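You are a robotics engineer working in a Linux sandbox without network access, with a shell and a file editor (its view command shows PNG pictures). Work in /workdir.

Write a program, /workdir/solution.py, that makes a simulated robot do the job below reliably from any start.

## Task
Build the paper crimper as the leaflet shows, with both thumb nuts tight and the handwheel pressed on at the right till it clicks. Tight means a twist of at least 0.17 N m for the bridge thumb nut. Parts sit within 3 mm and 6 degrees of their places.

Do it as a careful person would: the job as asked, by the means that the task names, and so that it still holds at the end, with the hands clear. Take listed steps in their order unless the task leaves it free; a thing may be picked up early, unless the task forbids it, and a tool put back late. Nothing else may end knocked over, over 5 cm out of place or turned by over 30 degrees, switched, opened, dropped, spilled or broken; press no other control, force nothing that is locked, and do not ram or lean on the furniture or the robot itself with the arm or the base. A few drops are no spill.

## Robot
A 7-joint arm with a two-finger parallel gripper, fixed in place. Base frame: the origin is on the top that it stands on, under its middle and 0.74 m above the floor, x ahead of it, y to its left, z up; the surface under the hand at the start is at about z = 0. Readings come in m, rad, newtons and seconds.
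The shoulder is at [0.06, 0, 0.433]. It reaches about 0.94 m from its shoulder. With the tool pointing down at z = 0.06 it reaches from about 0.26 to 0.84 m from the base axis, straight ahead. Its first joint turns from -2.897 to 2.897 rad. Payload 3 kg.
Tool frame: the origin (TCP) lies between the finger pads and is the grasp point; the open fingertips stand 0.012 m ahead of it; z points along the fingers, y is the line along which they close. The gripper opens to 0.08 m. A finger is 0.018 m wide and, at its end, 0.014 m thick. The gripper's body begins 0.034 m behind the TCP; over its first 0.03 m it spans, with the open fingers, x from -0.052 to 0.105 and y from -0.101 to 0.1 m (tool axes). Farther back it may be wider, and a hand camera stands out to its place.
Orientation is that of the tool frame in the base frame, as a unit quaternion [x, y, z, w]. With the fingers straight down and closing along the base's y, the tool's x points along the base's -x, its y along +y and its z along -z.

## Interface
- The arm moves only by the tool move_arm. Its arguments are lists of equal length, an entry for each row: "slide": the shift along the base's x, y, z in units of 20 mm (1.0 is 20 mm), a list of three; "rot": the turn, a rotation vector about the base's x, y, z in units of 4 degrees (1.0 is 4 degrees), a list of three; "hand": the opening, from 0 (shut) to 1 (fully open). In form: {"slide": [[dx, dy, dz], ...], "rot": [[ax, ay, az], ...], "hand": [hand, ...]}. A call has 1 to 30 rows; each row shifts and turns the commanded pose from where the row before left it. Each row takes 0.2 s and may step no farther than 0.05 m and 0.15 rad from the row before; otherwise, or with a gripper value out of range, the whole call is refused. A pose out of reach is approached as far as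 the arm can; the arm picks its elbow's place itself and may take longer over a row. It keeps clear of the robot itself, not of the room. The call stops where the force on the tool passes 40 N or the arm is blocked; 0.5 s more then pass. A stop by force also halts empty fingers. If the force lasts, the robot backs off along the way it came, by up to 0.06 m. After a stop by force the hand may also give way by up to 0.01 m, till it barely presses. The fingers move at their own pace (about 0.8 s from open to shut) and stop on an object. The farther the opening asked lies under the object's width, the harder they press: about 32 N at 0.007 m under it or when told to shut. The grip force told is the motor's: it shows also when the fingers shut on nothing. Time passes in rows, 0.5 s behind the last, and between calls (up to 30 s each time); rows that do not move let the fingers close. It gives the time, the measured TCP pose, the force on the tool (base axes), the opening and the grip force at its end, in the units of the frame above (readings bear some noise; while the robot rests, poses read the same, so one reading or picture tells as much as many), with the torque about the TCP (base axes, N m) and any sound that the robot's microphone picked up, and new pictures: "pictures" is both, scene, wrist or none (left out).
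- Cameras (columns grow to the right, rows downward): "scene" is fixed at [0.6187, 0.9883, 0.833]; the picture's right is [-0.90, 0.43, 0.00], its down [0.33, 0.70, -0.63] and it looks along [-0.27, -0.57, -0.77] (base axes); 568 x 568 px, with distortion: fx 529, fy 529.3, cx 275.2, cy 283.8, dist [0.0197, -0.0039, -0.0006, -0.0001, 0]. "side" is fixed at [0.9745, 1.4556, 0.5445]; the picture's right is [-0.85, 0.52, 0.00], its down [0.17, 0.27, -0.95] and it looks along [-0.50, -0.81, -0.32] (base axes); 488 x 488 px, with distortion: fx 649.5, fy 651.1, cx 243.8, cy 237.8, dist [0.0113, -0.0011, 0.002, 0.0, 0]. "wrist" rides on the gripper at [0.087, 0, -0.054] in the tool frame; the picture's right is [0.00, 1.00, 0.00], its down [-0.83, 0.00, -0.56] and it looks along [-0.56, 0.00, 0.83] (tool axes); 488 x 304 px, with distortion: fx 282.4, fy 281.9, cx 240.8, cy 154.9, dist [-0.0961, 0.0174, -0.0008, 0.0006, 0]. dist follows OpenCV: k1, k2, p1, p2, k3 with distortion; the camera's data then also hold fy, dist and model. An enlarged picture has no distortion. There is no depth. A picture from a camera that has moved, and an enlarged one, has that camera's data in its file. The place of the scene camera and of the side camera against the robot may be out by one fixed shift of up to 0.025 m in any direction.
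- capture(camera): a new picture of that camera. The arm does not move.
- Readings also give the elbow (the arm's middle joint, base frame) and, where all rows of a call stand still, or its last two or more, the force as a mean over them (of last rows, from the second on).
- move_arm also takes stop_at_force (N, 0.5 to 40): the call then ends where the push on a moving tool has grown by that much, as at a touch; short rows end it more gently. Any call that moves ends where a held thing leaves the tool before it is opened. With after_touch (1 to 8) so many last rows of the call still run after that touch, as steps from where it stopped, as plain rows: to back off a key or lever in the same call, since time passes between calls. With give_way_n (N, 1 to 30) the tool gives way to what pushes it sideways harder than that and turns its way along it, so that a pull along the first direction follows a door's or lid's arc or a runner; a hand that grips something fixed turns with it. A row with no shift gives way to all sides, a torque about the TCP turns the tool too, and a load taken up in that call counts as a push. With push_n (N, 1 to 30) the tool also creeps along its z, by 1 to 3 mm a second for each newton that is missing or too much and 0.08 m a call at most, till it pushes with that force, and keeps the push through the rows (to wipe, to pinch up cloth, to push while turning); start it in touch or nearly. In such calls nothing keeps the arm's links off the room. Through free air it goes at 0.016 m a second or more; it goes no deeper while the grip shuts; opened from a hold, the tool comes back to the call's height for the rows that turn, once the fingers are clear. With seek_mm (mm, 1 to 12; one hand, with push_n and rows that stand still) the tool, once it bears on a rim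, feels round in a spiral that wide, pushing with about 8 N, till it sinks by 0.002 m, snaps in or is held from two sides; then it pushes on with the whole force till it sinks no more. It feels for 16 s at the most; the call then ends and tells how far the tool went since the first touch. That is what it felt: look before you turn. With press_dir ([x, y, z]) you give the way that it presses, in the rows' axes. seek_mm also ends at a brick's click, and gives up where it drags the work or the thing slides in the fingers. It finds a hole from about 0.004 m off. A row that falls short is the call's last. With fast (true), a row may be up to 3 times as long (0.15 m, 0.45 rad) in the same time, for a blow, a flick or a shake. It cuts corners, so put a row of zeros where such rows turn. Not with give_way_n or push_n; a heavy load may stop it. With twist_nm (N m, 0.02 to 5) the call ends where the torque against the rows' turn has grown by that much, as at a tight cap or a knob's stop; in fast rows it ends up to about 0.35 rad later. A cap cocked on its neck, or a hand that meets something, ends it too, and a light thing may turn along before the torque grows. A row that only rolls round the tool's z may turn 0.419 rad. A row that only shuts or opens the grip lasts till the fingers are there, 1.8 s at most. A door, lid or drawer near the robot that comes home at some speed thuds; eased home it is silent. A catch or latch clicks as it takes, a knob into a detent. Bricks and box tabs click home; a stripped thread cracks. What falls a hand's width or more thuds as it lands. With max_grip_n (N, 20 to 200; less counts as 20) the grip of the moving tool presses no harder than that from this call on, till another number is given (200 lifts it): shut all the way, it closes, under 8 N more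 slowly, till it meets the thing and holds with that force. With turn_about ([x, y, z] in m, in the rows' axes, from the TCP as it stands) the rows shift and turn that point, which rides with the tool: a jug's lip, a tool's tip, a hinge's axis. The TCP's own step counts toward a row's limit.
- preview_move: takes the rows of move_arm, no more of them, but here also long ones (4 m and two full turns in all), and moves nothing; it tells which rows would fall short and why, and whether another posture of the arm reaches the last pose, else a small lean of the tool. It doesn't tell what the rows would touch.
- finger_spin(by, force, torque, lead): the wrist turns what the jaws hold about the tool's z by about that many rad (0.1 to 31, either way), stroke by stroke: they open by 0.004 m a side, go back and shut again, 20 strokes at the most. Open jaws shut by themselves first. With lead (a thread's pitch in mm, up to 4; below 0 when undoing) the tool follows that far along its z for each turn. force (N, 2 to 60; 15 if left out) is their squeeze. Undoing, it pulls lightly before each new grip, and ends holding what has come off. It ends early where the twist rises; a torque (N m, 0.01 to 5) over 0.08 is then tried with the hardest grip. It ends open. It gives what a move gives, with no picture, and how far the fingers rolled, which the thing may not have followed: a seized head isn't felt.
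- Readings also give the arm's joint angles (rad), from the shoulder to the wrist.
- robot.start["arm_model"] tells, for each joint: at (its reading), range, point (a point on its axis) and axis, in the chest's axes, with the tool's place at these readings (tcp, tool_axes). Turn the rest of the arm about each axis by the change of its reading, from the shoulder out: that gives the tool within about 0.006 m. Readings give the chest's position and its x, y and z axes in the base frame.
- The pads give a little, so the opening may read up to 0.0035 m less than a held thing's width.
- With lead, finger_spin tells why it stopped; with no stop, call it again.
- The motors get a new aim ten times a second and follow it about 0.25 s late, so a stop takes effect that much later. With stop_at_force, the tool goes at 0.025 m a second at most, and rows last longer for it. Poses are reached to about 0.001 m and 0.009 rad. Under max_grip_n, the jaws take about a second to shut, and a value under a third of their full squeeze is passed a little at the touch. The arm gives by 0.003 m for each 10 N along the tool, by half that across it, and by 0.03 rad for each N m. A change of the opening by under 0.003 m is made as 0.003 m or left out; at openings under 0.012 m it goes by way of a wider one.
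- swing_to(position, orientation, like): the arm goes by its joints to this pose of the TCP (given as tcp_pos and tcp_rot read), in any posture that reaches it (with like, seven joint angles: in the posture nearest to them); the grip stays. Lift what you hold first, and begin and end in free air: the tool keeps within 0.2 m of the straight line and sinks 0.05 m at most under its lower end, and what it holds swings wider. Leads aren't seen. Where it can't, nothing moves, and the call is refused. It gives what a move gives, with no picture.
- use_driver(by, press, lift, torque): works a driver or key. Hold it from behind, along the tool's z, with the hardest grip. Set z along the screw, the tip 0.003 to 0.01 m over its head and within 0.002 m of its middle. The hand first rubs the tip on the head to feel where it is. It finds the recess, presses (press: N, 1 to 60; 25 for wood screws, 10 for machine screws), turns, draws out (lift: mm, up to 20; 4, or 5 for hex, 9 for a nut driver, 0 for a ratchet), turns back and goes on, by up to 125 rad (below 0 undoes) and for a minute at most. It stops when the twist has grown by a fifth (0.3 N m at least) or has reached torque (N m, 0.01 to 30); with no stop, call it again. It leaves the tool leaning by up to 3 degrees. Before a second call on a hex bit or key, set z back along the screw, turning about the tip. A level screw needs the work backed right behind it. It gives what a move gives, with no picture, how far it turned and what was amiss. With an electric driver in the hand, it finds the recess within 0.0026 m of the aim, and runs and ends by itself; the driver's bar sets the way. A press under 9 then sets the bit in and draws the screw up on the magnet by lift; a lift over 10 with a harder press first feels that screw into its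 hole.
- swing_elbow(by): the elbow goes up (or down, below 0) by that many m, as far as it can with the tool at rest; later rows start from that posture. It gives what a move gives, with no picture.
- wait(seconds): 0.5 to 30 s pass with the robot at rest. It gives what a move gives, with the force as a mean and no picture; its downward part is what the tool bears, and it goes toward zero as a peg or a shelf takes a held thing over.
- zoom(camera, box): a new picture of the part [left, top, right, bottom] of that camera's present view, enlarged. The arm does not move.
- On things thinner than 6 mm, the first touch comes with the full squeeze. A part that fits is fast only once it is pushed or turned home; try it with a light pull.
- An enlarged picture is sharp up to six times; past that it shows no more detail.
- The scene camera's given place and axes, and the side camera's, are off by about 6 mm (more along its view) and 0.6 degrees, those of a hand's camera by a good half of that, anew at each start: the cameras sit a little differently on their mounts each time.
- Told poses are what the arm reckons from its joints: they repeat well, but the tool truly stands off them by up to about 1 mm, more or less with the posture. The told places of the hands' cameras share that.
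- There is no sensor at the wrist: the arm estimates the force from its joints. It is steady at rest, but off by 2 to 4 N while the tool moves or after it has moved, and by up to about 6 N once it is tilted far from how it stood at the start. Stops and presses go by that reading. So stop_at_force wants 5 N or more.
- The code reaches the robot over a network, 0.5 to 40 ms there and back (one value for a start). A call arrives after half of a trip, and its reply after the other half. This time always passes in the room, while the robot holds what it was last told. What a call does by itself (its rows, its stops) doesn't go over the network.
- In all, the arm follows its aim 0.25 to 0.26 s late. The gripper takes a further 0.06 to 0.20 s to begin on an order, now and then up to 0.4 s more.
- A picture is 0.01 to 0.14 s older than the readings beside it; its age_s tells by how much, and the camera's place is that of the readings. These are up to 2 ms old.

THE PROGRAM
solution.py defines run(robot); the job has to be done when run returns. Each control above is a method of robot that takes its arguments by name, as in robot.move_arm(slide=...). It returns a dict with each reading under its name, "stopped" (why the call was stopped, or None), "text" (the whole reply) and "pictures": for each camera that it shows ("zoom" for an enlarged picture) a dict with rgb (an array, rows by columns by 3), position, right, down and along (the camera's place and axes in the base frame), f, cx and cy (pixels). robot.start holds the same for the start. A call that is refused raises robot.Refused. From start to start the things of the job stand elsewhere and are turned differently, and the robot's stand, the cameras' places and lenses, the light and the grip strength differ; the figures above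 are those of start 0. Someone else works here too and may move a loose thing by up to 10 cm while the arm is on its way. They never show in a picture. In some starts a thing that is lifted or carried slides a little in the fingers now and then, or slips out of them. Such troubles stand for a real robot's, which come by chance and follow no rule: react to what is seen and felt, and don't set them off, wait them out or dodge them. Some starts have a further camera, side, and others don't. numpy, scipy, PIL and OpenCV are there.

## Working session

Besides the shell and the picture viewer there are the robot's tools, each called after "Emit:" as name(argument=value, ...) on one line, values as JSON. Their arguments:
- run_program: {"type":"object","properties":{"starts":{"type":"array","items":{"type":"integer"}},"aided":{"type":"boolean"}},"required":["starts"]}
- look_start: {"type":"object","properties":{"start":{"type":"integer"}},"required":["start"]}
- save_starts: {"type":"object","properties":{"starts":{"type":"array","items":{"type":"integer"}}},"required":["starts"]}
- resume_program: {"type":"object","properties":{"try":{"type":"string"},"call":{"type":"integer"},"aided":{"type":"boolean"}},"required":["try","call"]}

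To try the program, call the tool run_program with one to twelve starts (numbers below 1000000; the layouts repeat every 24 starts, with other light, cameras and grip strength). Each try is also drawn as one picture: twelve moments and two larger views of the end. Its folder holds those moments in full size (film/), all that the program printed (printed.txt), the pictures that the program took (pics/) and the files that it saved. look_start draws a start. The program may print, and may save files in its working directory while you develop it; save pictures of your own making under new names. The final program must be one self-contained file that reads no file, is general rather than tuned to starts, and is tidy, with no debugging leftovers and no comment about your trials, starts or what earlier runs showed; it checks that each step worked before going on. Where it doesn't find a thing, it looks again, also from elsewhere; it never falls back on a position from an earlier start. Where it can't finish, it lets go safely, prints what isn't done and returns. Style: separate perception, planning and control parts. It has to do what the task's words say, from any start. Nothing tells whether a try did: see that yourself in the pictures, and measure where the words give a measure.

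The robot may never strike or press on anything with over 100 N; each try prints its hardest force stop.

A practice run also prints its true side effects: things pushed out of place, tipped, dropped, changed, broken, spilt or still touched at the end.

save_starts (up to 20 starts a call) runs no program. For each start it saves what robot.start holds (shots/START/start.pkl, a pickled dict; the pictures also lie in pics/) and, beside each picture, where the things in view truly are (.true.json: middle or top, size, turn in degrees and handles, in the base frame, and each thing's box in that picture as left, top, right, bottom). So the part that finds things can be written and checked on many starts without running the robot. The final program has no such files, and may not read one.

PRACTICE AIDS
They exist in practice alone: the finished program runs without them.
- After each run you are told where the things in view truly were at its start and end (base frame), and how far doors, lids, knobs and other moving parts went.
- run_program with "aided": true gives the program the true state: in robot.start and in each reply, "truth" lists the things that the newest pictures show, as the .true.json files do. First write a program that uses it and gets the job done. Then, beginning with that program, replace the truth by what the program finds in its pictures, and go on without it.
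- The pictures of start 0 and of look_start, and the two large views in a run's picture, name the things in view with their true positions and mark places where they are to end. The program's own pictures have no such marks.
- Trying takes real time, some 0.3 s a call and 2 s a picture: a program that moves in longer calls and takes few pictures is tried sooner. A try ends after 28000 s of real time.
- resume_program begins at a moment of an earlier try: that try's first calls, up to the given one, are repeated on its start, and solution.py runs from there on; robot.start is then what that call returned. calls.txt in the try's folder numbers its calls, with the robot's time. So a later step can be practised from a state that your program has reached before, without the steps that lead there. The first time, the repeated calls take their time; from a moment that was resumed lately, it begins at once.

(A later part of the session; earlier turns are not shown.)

```bash
cd /workdir; cat src/a_geometry.py src/b_models.py
```

```text
"""Builds the paper crimper as its leaflet shows.

The program has six parts: geometry, models of the things, perception (model edges fitted to
pictures), planning (reach, clearance, grips and routes), control of the arm, and the job itself.
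Poses are 4 x 4 matrices in metres; the models are written in millimetres.
"""
import itertools
from contextlib import contextmanager, suppress
from dataclasses import dataclass, field, replace
from functools import cache, cached_property

import cv2
import numpy as np
from scipy.linalg import block_diag
from scipy.spatial import ConvexHull
from scipy.spatial.transform import Rotation


class Setback(Exception):
    """Something went wrong that another attempt may mend."""


# ================================================================================================
# Geometry
# ================================================================================================

MM = 1e-3
AXIS_X, AXIS_Y, UP = np.eye(3)
SIDES = (1, -1)


def unit(vectors):
    return vectors / np.maximum(np.linalg.norm(vectors, axis=-1, keepdims=True), 1e-12)


def pose(place=(0, 0, 0), turn=(0, 0, 0)):
    """The pose with this origin and this rotation vector."""
    matrix = np.eye(4)
    matrix[:3, :3] = cv2.Rodrigues(np.array(turn, float))[0]
    matrix[:3, 3] = place
    return matrix


def at_mm(x=0, y=0, z=0):
    return pose(np.array([x, y, z]) * MM)


def turned(axis, degrees):
    return pose(turn=np.asarray(axis) * np.radians(degrees))


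def from_axes(place, x, y, z):
    matrix = pose(place)
    left, _, right = np.linalg.svd(np.column_stack([x, y, z]))
    matrix[:3, :3] = left @ right
    return matrix


def inverse(matrix):
    return np.linalg.inv(matrix)


def carry(matrix, points):
    return points @ matrix[:3, :3].T + matrix[:3, 3]


def shifted(matrix, shift):
    return pose(shift) @ matrix


def difference(start, end):
    """Shift and rotation vector, in the outer axes, from one pose (or many) to another."""
    rotation = end[..., :3, :3] @ np.swapaxes(start[..., :3, :3], -1, -2)
    shift = end[..., :3, 3] - start[..., :3, 3]
    return np.concatenate([shift, Rotation.from_matrix(rotation).as_rotvec()], axis=-1)


def nudged(matrix, change):
    """The pose after a shift and a turn about its own origin, as difference gives them."""
    result = pose(turn=change[3:]) @ matrix
    result[:3, 3] = matrix[:3, 3] + change[:3]
    return result


def apart(first, second):
    """Distance in m and angle in degrees between two poses."""
    change = difference(first, second)
    return np.linalg.norm(change[:3]), np.degrees(np.linalg.norm(change[3:]))


def between(start, end, step, turn_step=0.12):
    """Poses along the straight way, without its start, no farther apart than the steps."""
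    change = difference(start, end)
    count = max(np.linalg.norm(change[:3]) / step, np.linalg.norm(change[3:]) / turn_step, 1)
    count = int(np.ceil(count - 1e-6))
    return [nudged(start, change * k / count) for k in range(1, count + 1)]


def heading(vector):
    return np.degrees(np.arctan2(vector[1], vector[0]))


def grid(*ranges):
    return np.stack(np.meshgrid(*ranges, indexing="ij"), axis=-1).reshape(-1, len(ranges))


def spread(half, step):
    """Values from -half to half, a step apart, with zero among them."""
    count = int(half / step + 1e-6)
    return np.arange(-count, count + 1) * step


def ramp(values, low, high):
    return np.clip((values - low) / (high - low), 0, 1)


@dataclass
class Boxes:
    """Oriented boxes: what clearances are reckoned with."""
    poses: np.ndarray
    halves: np.ndarray

    @staticmethod
    def of(*spans):
        """Boxes from (x0, x1, y0, y1, z0, z1) in mm."""
        spans = np.array(spans, float).reshape(-1, 3, 2) * MM
        return Boxes(np.array([pose(span.mean(1)) for span in spans]), np.ptp(spans, axis=2) / 2)

    def __add__(self, other):
        return Boxes(np.concatenate([self.poses, other.poses]),
                     np.concatenate([self.halves, other.halves]))

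    def placed(self, matrix):
        return Boxes(matrix @ self.poses, self.halves)

    def grown(self, margin):
        return Boxes(self.poses, self.halves + margin)

    def lowest(self, carriers):
        """The height of the lowest corner, for each pose of what carries the boxes."""
        rows = (carriers[:, None] @ self.poses)[..., 2, :]
        return (rows[..., 3] - (np.abs(rows[..., :3]) * self.halves).sum(-1)).min(1)

    def distances(self, points):
        """How far each point is from each box."""
        axes = self.poses[:, :3, :3]
        local = np.tensordot(points, axes, (-1, 1)) - np.einsum("oi,oij->oj", self.poses[:, :3, 3], axes)
        return np.linalg.norm(np.maximum(np.abs(local) - self.halves, 0), axis=-1)

    def gap(self, carriers, others, enough):
        """The clearance from other boxes, up to enough, for each pose of what carries these."""
        poses = carriers[:, None] @ self.poses
        rough = others.distances(poses[..., :3, 3]) - np.linalg.norm(self.halves, axis=1)[:, None]
        carrier, mine, theirs = np.nonzero(rough < enough)
        relative = inverse(others.poses)[theirs] @ poses[carrier, mine]
        gaps = np.full(len(carriers), enough)
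        np.minimum.at(gaps, carrier, separation(relative, others.halves[theirs], self.halves[mine]))
        return gaps


def separation(relative, first, second):
    """The widest gap between pairs of boxes along their fifteen separating axes."""
    rotation, offset = relative[:, :3, :3], relative[:, :3, 3]
    size = np.abs(rotation)
    faces = np.abs(offset) - first - np.einsum("nij,nj->ni", size, second)
    backs = (np.abs(np.einsum("ni,nij->nj", offset, rotation)) - second
             - np.einsum("ni,nij->nj", first, size))
    a, b = [1, 2, 0], [2, 0, 1]
    edges = (np.abs(offset[:, b, None] * rotation[:, a] - offset[:, a, None] * rotation[:, b])
             - first[:, a, None] * size[:, b] - first[:, b, None] * size[:, a]
             - second[:, None, a] * size[:, :, b] - second[:, None, b] * size[:, :, a])
    edges = np.where(size < 0.999, edges / np.sqrt(np.maximum(1 - size ** 2, 1e-6)), -1)
    return np.column_stack([faces, backs, edges.reshape(-1, 9)]).max(1, initial=-1)


# ================================================================================================
# Models: the things as unions of convex solids, each given by its corners in mm
# ================================================================================================

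def stack(*levels):
    """A solid through level rectangles (z, x0, x1, y0, y1)."""
    return np.array([(x, y, z) for z, x0, x1, y0, y1 in levels
                     for x in (x0, x1) for y in (y0, y1)], float)


def cuboid(x0, x1, y0, y1, z0, z1):
    return stack((z0, x0, x1, y0, y1), (z1, x0, x1, y0, y1))


def prism_x(x0, x1, outline):
    return np.array([(x, y, z) for x in (x0, x1) for y, z in outline], float)


def prism_y(y0, y1, outline):
    return np.array([(x, y, z) for y in (y0, y1) for x, z in outline], float)


def lathe(profile, at=(0, 0, 0), along_x=False, count=24):
    """A solid of revolution through (height, radius) pairs."""
    angles = np.arange(count) * 2 * np.pi / count
    circle = np.column_stack([np.cos(angles), np.sin(angles)]) * 2 / (1 + np.cos(np.pi / count))
    corners = np.concatenate([np.column_stack([radius * circle, np.full(count, height)])
                              for height, radius in profile])
    return np.roll(corners, int(along_x), axis=1) + at


def rounded(half_x, half_y, radius, z):
    """A level rectangle with round corners."""
    angles = np.radians(np.arange(0, 91, 22.5))
    corner = np.column_stack([half_x - radius * (1 - np.cos(angles)),
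                              half_y - radius * (1 - np.sin(angles)), np.full(len(angles), z)])
    return np.concatenate([corner * (sx, sy, 1) for sx in SIDES for sy in SIDES])


def cushion(half_x, half_y, z0, z1, radius):
    """A slab with all its edges rounded."""
    angles = np.radians(np.arange(0, 91, 22.5))
    insets = zip(radius * (1 - np.cos(angles)), radius * (1 - np.sin(angles)))
    return np.concatenate([rounded(half_x - inset, half_y - inset, radius - inset + 0.01, z)
                           for inset, drop in insets for z in (z0 + drop, z1 - drop)])


class Body:
    """A union of convex solids that can hide points from a camera."""

    def __init__(self, solids):
        self.hulls = [ConvexHull(solid * MM) for solid in solids]
        self.corners = np.concatenate([hull.points for hull in self.hulls])
        self.faces = [hull.equations[np.unique(hull.equations.round(5) + 0.0, axis=0,
                                               return_index=True)[1]] for hull in self.hulls]
        self.planes = np.concatenate(self.faces)
        self.firsts = np.cumsum([0] + [len(faces) for faces in self.faces[:-1]])
        self.middle = (self.corners.min(0) + self.corners.max(0)) / 2
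        self.radius = np.linalg.norm(self.corners - self.middle, axis=1).max()

    def hides(self, points, eye):
        heights = points @ self.planes[:, :3].T + self.planes[:, 3] + 2e-5
        slopes = unit(eye - points) @ self.planes[:, :3].T
        slopes[np.abs(slopes) < 1e-9] = 1e-9
        crossings = -heights / slopes
        enters = np.maximum.reduceat(np.where(slopes < 0, crossings, -9), self.firsts, axis=1)
        leaves = np.minimum.reduceat(np.where(slopes > 0, crossings, 9), self.firsts, axis=1)
        reach = np.linalg.norm(eye - points, axis=1, keepdims=True)
        return ((leaves > enters) & (leaves > 2e-4) & (enters < reach)).any(1)

    def within(self, points):
        """For each point and each solid, whether the point lies inside."""
        return np.stack([(points @ faces[:, :3].T + faces[:, 3]).max(1) < 0
                         for faces in self.faces], axis=1)


class Shape(Body):
    """A body with sample points on its edges and on marks (outlines drawn on its faces)."""

    def __init__(self, solids, marks=(), spacing=1.0):
        super().__init__(solids)
        edges = np.array([*self._creases(), *self._outlines(marks)])
        starts, spans = edges[:, :3], edges[:, 3:6] - edges[:, :3]
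        lengths = np.linalg.norm(spans, axis=1) / (spacing * MM)
        sums = np.concatenate([[0], np.cumsum(lengths)])
        stations = np.arange(0.5, sums[-1])
        edge = np.searchsorted(sums, stations) - 1
        points = starts[edge] + spans[edge] * ((stations - sums[edge]) / lengths[edge])[:, None]
        tangents, owners = unit(spans[edge]), edges[edge, 13].astype(int)
        normals = edges[edge, 6:12].reshape(-1, 2, 3)
        keep = (owners < 0) | self._outer(points, tangents, normals[:, 0], owners)
        self.points, self.tangents, self.normals = points[keep], tangents[keep], normals[keep]
        self.smooth, self.drawn = edges[edge, 12][keep] > 0, owners[keep] < 0
        lattice = grid(*np.linspace(self.corners.min(0), self.corners.max(0), 12).T[:, 1:-1])
        inner = lattice[self.within(lattice).any(1)]
        self.filling = inner[np.linspace(0, len(inner) - 1, 37).astype(int)]

    def _creases(self):
        for owner, hull in enumerate(self.hulls):
            normals = hull.equations[:, :3]
            for face, (corners, neighbours) in enumerate(zip(hull.simplices, hull.neighbors)):
                for opposite, other in enumerate(neighbours):
                    bend = normals[face] @ normals[other]
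                    if other > face and bend < 0.99999:
                        start, end = hull.points[np.delete(corners, opposite)]
                        smooth = bend > 0.91 and len(hull.points) > 20
                        yield *start, *end, *normals[face], *normals[other], smooth, owner

    @staticmethod
    def _outlines(marks):
        for mark in marks:
            for start, end in zip(mark * MM, np.roll(mark, 1, axis=0) * MM):
                yield *start, *end, *UP, *UP, False, -1

    def _outer(self, points, tangents, normals, owners):
        """Which samples lie on an edge of the union, rather than on a seam between solids."""
        across = np.cross(tangents, normals)
        around = np.array([self.within(points + 1e-4 * (np.cos(a) * normals + np.sin(a) * across))
                           for a in (np.arange(16) + 0.5) * np.pi / 8])
        filled = around.any(2).mean(0)
        own = around[:, np.arange(len(owners)), owners].mean(0)
        return (filled == own) | (filled < 0.45) | ((filled > 0.6) & (filled < 0.9))

    def visible(self, eye):
        """The samples that show as edges from this place."""
        facing = np.einsum("ni,nki->nk", eye - self.points, self.normals)
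        showing = np.where(self.smooth, facing.prod(1) < 0, (facing > 0).any(1) | self.drawn)
        index = np.flatnonzero(showing)
        return index[~self.hides(self.points[index], eye)]


@dataclass(eq=False)
class Kind:
    """A sort of thing: how it looks, lies and is gripped."""
    name: str
    colour: str
    shape: Shape
    boxes: Boxes
    rests: list                                   # its own directions that can point up
    twins: list = field(default_factory=list)     # turns that leave it looking the same
    spindle: np.ndarray = None                    # its axis, where it is round
    stand: float = 0.0                            # the height of its stand on the mat
    widths: dict = field(default_factory=dict)    # mm across, by the axis that the jaws close along
    waist: tuple = (0, 0, 0)                      # mm, where it is best gripped

    def depth(self, up):
        """How far it reaches below its origin with this direction of its own pointing up."""
        return -(self.shape.corners @ up).min()

    def alike(self, placing):
        return [placing] + [placing @ twin for twin in self.twins]

    def nearest(self, placing, reference):
        """Of the poses in which it looks as in this one, the one turned least from a reference."""
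        twins = self.alike(placing)
        if self.spindle is not None:
            spins = [difference(twin, reference)[3:] @ twin[:3, :3] @ self.spindle for twin in twins]
            twins = [twin @ pose(turn=self.spindle * spin) for twin, spin in zip(twins, spins)]
        return min(twins, key=lambda twin: apart(twin, reference)[1])

    def tilt(self, placing):
        """By how many degrees it is tilted from the way that it stands in the crimper."""
        if self.spindle is not None:
            rise = np.clip(placing[2, :3] @ self.spindle, -1, 1)
            return abs(np.degrees(np.arcsin(rise)) - 90 * self.spindle[2])
        return np.degrees(np.arccos(np.clip(max(twin[2, 2] for twin in self.alike(placing)), -1, 1)))

    def mismatch(self, first, second):
        """By how many m and degrees two poses of it differ, as far as that shows."""
        distance = np.linalg.norm(carry(first, self.shape.middle) - carry(second, self.shape.middle))
        turns = [first[:3, :3].T @ other[:3, :3] for other in self.alike(second)]
        cosine = max((np.trace(turn) - 1) / 2 if self.spindle is None
                     else self.spindle @ turn @ self.spindle for turn in turns)
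        return distance, np.degrees(np.arccos(np.clip(cosine, -1, 1)))

    def matches(self, first, second):
        distance, angle = self.mismatch(first, second)
        return distance < 2.5 * MM and angle < 7


ROLLER_Y = 17.5       # mm from the frame's middle to the line of the rollers
POST_X = 51.0
STUD_Y = 19.0
SOCKET_Y = -32.5
THREAD_PITCH = 1.0 * MM
FRAME_FLOOR = 16.1 * MM
MAT_TOP = 6 * MM
MAT_HALF = np.array([0.38, 0.16])
HALF_TURN = turned(UP, 180)


def fork(x0, x1, half, floor, mouth, top, flare, y=0.0):
    """The two prongs beside a slot that takes a roller's shaft."""
    outline = [(5.3, floor), (half, floor), (half, top), (flare, top), (5.3, mouth)]
    return [prism_x(x0, x1, [(y + side * d, z) for d, z in outline]) for side in SIDES]


def frame_kind():
    y, k = ROLLER_Y, SOCKET_Y
    solids = [cushion(75, 67.5, 2.4, 16.1, 3.8), cuboid(-20, 20, k - 13, k + 13, 16.1, 43.8)]
    spans = [(-75, 75, -67.5, 67.5, 0, 16.1), (-20, 20, k - 13, k + 13, 16, 59.6)]
    for s in SIDES:
        solids.append(cuboid(s * 43.1, s * 58.8, y - 25.9, y + 25.9, 16.1, 44.7))
        solids += fork(s * 43.1, s * 58.8, 25.9, 44.7, 52.6, 55.4, 7.7, y)
        spans.append((s * 43.1, s * 58.8, y - 26, y + 26, 16, 55.4))
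        for t in SIDES:
            solids.append(stack(*[(z, s * (46.5 + dx), s * (55.4 - dx), y + t * inner, y + t * 25.9)
                                  for z, dx, inner in [(55.4, 0, 10.3), (97.9, 0, 10.3),
                                                       (100, 1.05, 12.2)]]))
            spans.append((s * 46.5, s * 55.5, y + t * 10.3, y + t * 26, 55, 100))
        solids.append(lathe([(100, 3), (114.4, 3), (116, 2)], (s * POST_X, y + s * STUD_Y, 0)))
        spans.append((s * 48, s * 54, y + s * 16, y + s * 22, 100, 116))
        solids.append(prism_y(k - 13, k + 13, [(s * x, z) for x, z in [
            (12.5, 43.8), (20, 43.8), (20, 59.6), (13.6, 59.6), (12.5, 58.2)]]))
        solids.append(prism_x(-12.5, 12.5, [(k + s * d, z) for d, z in [
            (5.45, 43.8), (13, 43.8), (13, 59.6), (6.55, 59.6), (5.45, 58.2)]]))
    return Kind("frame", "red", Shape(solids, spacing=2.5), Boxes.of(*spans), [UP])


def roller_kind(name, colour, right_end, twins):
    """A fluted roller along x with the given profiles of shaft at its right end."""
    profiles = [[(-41.8, 13.7), (41.8, 13.7)], [(-62, 4.4), (-61.4, 4.95), (-41.8, 4.95)], *right_end]
    shape = Shape([lathe(profile, along_x=True) for profile in profiles], spacing=1.2)
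    boxes = Boxes.of((-42, 42, -14, 14, -14, 14), (-62, right_end[-1][-1][0], -5, 5, -5, 5))
    return Kind(name, colour, shape, boxes, [UP], twins, AXIS_X, 4 * MM, {1: 28})


def bearing_kind():
    solids = []
    for x0, x1, half in [(-4.95, 4.95, 9.95), (4.95, 8, 14), (-8, -4.95, 14)]:
        solids += [cuboid(x0, x1, -half, half, 0, 17.4), *fork(x0, x1, half, 17.4, 25.9, 28, 7.2)]
    return Kind("white bearing block", "bright", Shape(solids, spacing=0.8),
                Boxes.of((-8, 8, -14, 14, 0, 28)), [UP, AXIS_X, AXIS_Y, -UP], [HALF_TURN],
                widths={0: 16, 1: 28}, waist=(0, 0, 14))


def pressure_kind():
    solids = [cuboid(-5, 5, -9.9, 9.9, 0, 16)] + [cuboid(5 * s, 8 * s, -14, 14, 0, 16) for s in SIDES]
    flips = [at_mm(z=16) @ turned(axis, 180) for axis in (AXIS_X, AXIS_Y)]
    return Kind("black pressure block", "black", Shape(solids, spacing=0.7),
                Boxes.of((-8, 8, -14, 14, 0, 16)), [UP, AXIS_X, AXIS_Y], [HALF_TURN, *flips],
                widths={0: 16, 1: 28}, waist=(0, 0, 8))


def bridge_kind():
    plate = np.concatenate([rounded(66, 27, 6.8, z) for z in (0, 7)])
    holes = [lathe([(z, 3)], (s * POST_X, s * STUD_Y, 0)) for s in SIDES for z in (0, 7)]
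    return Kind("silver bridge", "bright", Shape([plate], holes, spacing=1.2),
                Boxes.of((-66, 66, -27, 27, 0, 7)), [UP, -UP], [HALF_TURN], stand=7.5 * MM,
                widths={1: 54}, waist=(0, 0, 3.5))


def nut_kind():
    solids = [lathe([(2.4, 11.95), (12, 11.55)]), lathe([(0, 7), (2.4, 7)])]
    shape = Shape(solids, [lathe([(z, 3.2)]) for z in (0, 12)], spacing=0.7)
    return Kind("thumb nut", "gold", shape, Boxes.of((-12, 12, -12, 12, 0, 12)), [UP, AXIS_X, -UP],
                [], UP, widths={1: 24.5}, waist=(0, 0, 7))


def feed_kind():
    solids = [cuboid(-28, 28, -30, 30, 15.5, 19.3), cuboid(-12, 12, -5, 5, 0, 15.5)]
    solids += [cuboid(25 * s, 28 * s, -30, 30, 19.3, 25) for s in SIDES]
    boxes = Boxes.of((-28, 28, -30, 30, 15.5, 25), (-12, 12, -5, 5, 0, 15.5))
    lines = [stack((19.3, x - 0.3, x + 0.3, -27.5, 27.5))[[0, 1, 3, 2]] for x in (-19.05, 0, 19.05)]
    tipped = unit(np.array([0, 15.5, 25]))
    return Kind("feed plate", "black", Shape(solids, lines, 1.2), boxes, [UP, tipped, -UP],
                [HALF_TURN], widths={0: 56, 1: 60}, waist=(0, 0, 20))


def wheel_kind():
    disc = lathe([(-4, 23), (-2, 24.7), (10, 24.7), (12, 23)], along_x=True)
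    hub = lathe([(-12, 10), (-4, 10)], along_x=True)
    shape = Shape([disc, hub], [lathe([(-12, 4.2)], along_x=True)])
    boxes = Boxes.of((-4, 12, -25, 25, -25, 25), (-12, -4, -10, 10, -10, 10))
    return Kind("handwheel", "black", shape, boxes, [UP, -AXIS_X, AXIS_X], [], AXIS_X, 3 * MM,
                {1: 50}, (4, 0, 0))


FRAME = frame_kind()
DRIVE_ROLLER = roller_kind("silver drive roller", "bright",
                           [[(41.8, 4.95), (66, 4.95)], [(66, 4), (75, 4), (78, 3)]], [])
TOP_ROLLER = roller_kind("gold top roller", "gold", [[(41.8, 4.95), (61.4, 4.95), (62, 4.4)]],
                         [HALF_TURN])
BEARING = bearing_kind()
PRESSURE = pressure_kind()
BRIDGE = bridge_kind()
NUT = nut_kind()
FEED_PLATE = feed_kind()
WHEEL = wheel_kind()
PART_KINDS = [BRIDGE, DRIVE_ROLLER, TOP_ROLLER, FEED_PLATE, WHEEL, NUT, BEARING, PRESSURE]

# The mat, with the leaflet on its +y side, the rails on it, and the tub and two walls around it.
MAT_SPAN = (-380, 380, -160, 160, 0, 6)
MAT = Kind("mat", "blue", Shape([cuboid(*MAT_SPAN)], spacing=8), Boxes.of(MAT_SPAN), [UP])
RAIL_SPANS = [(150, 188, y - 2.5, y + 2.5, 6, 22) for y in (-88, -66)]
RAIL_BOXES = Boxes.of(*RAIL_SPANS)
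RAIL_BODY = Body([cuboid(*span) for span in RAIL_SPANS])
SURROUNDINGS = Boxes.of((465, 800, 80, 500, 0, 200), (-1200, -665, -1500, 1500, 0, 1500),
                        (-1200, 1500, 560, 1200, 0, 1500))
LEAFLET_STRIP = Boxes.of((-320, 320, 210, 560, 0, 270))     # kept clear of while it isn't found

# The leaflet leans back from its lower edge. It is found by the red patches of its drawings.
LEAFLET_FACE = at_mm(0, -95, 2) @ turned(AXIS_X, 60)
LEAFLET_PATCHES = MM * np.array([
    (-150, 207), (-46, 203), (55, 201), (156, 201), (-148, 112), (-47, 111), (54, 111),
    (150, 104), (-186, 22), (-19, 30), (96, 25), (148, 25)])
LEAFLET_BOXES = (Boxes.of((-210, 210, 0, 305, -60, 0)).placed(LEAFLET_FACE)
                 + Boxes.of((-210, 210, 55, 97, 0, 265)))
LEAFLET_BODY = Body([prism_x(-210, 210, [(-96, 0), (58, 265), (97, 0)])])

# The robot's own plinth, column and post, in the base frame.
PLINTH_SPANS = [(-150, 150, -125, 215, 68, 102), (-100, 125, -75, 75, 0, 330),
                (-210, -100, 120, 220, 100, 1200)]
PLINTH_BOXES = Boxes.of(*PLINTH_SPANS)
PLINTH_BODY = Body([cuboid(*span) for span in PLINTH_SPANS])

# The hand, in the tool frame. A finger is given as it stands with the jaws shut.
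FULL_OPENING = 0.08
PLAY = 10 * MM        # how much wider than a thing the jaws open
POINTING_DOWN = turned(AXIS_Y, 180)
FINGERTIP = 12 * MM
PAD_HALF = 9 * MM
FINGER_BODY = Body([stack((11, -9.5, 9.5, 0.1, 14.5), (-8, -10, 10, 0.1, 16),
                          (-24, -12, 12, 0.1, 27), (-36, -12, 12, 0.1, 27))])
FINGER_BOXES = Boxes.of((-9, 9, 0, 14, -8, 12), (-10, 10, 0, 21, -18, -8),
                        (-10.5, 10.5, 0, 26, -34, -18))
PALM_BOXES = (Boxes.of((-22, 22, -102, 102, -52, -34), (-27, 27, -102, 102, -78, -52),
                       (-32, 32, -102, 102, -105, -78), (-52, -20, -17, 17, -88, -48),
                       (-44, 44, -48, 96, -210, -105), (-52, 52, -52, 52, -290, -170))
              + Boxes.of((-28, 28, -6, 6, -6, 6)).placed(at_mm(56, 0, -83.5) @ turned(AXIS_Y, -25.6))
              + Boxes.of((-14, 14, -14, 14, -14, 14)).placed(at_mm(94, 0, -66) @ turned(AXIS_Y, -34)))


def finger_poses(opening):
    return [side @ pose((0, opening / 2, 0)) for side in (np.eye(4), HALF_TURN)]


def hand_boxes(opening):
    first, second = finger_poses(opening)
    return PALM_BOXES + FINGER_BOXES.placed(first) + FINGER_BOXES.placed(second)


@dataclass(eq=False)
class Step:
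    """One picture of the leaflet: a part, its seat in the frame and its way there."""
    kind: Kind
    seat: np.ndarray
    way: list                 # mm from the seat, in the frame's axes: where the part halts
    short: float = 0.3        # mm short of the seat at which the part is set in

    @property
    def outward(self):
        return unit(self.way[-1])

    def stations(self, seat):
        """The poses on the way, then the one in which the part is set in."""
        return [at_mm(*offset) @ seat for offset in (*self.way, self.outward * self.short)]


def from_above(*heights):
    return np.outer(heights, UP)


STEPS = [
    Step(DRIVE_ROLLER, at_mm(0, ROLLER_Y, 49.65), from_above(85, 23)),
    *[Step(BEARING, at_mm(s * POST_X, ROLLER_Y, 55.4), from_above(75, 49), 1.5) for s in SIDES],
    Step(TOP_ROLLER, at_mm(0, ROLLER_Y, 77.7), from_above(58, 23)),
    *[Step(PRESSURE, at_mm(s * POST_X, ROLLER_Y, 83.4), from_above(46, 21), 2.5) for s in SIDES],
    Step(BRIDGE, at_mm(0, ROLLER_Y, 100), from_above(38, 20)),
    *[Step(NUT, at_mm(s * POST_X, ROLLER_Y + s * STUD_Y, 107), from_above(32, 13), 6)
      for s in SIDES],
    Step(FEED_PLATE, at_mm(0, SOCKET_Y, 43.9), np.array([(0, -12, 80), (0, -12, 22), (0, 0, 22)])),
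    Step(WHEEL, at_mm(78, ROLLER_Y, 49.65), np.array([(30, 0, 100), (30, 0, 0), (17, 0, 0)]), 0),
]


@cache
def assembly(count):
    """The frame with the parts of the first steps in it, as one kind of thing."""
    solids, boxes = [hull.points / MM for hull in FRAME.shape.hulls], FRAME.boxes
    for step in STEPS[:count]:
        solids += [carry(step.seat, hull.points) / MM for hull in step.kind.shape.hulls]
        boxes += step.kind.boxes.placed(step.seat)
    return replace(FRAME, shape=Shape(solids, spacing=2.5), boxes=boxes)
```

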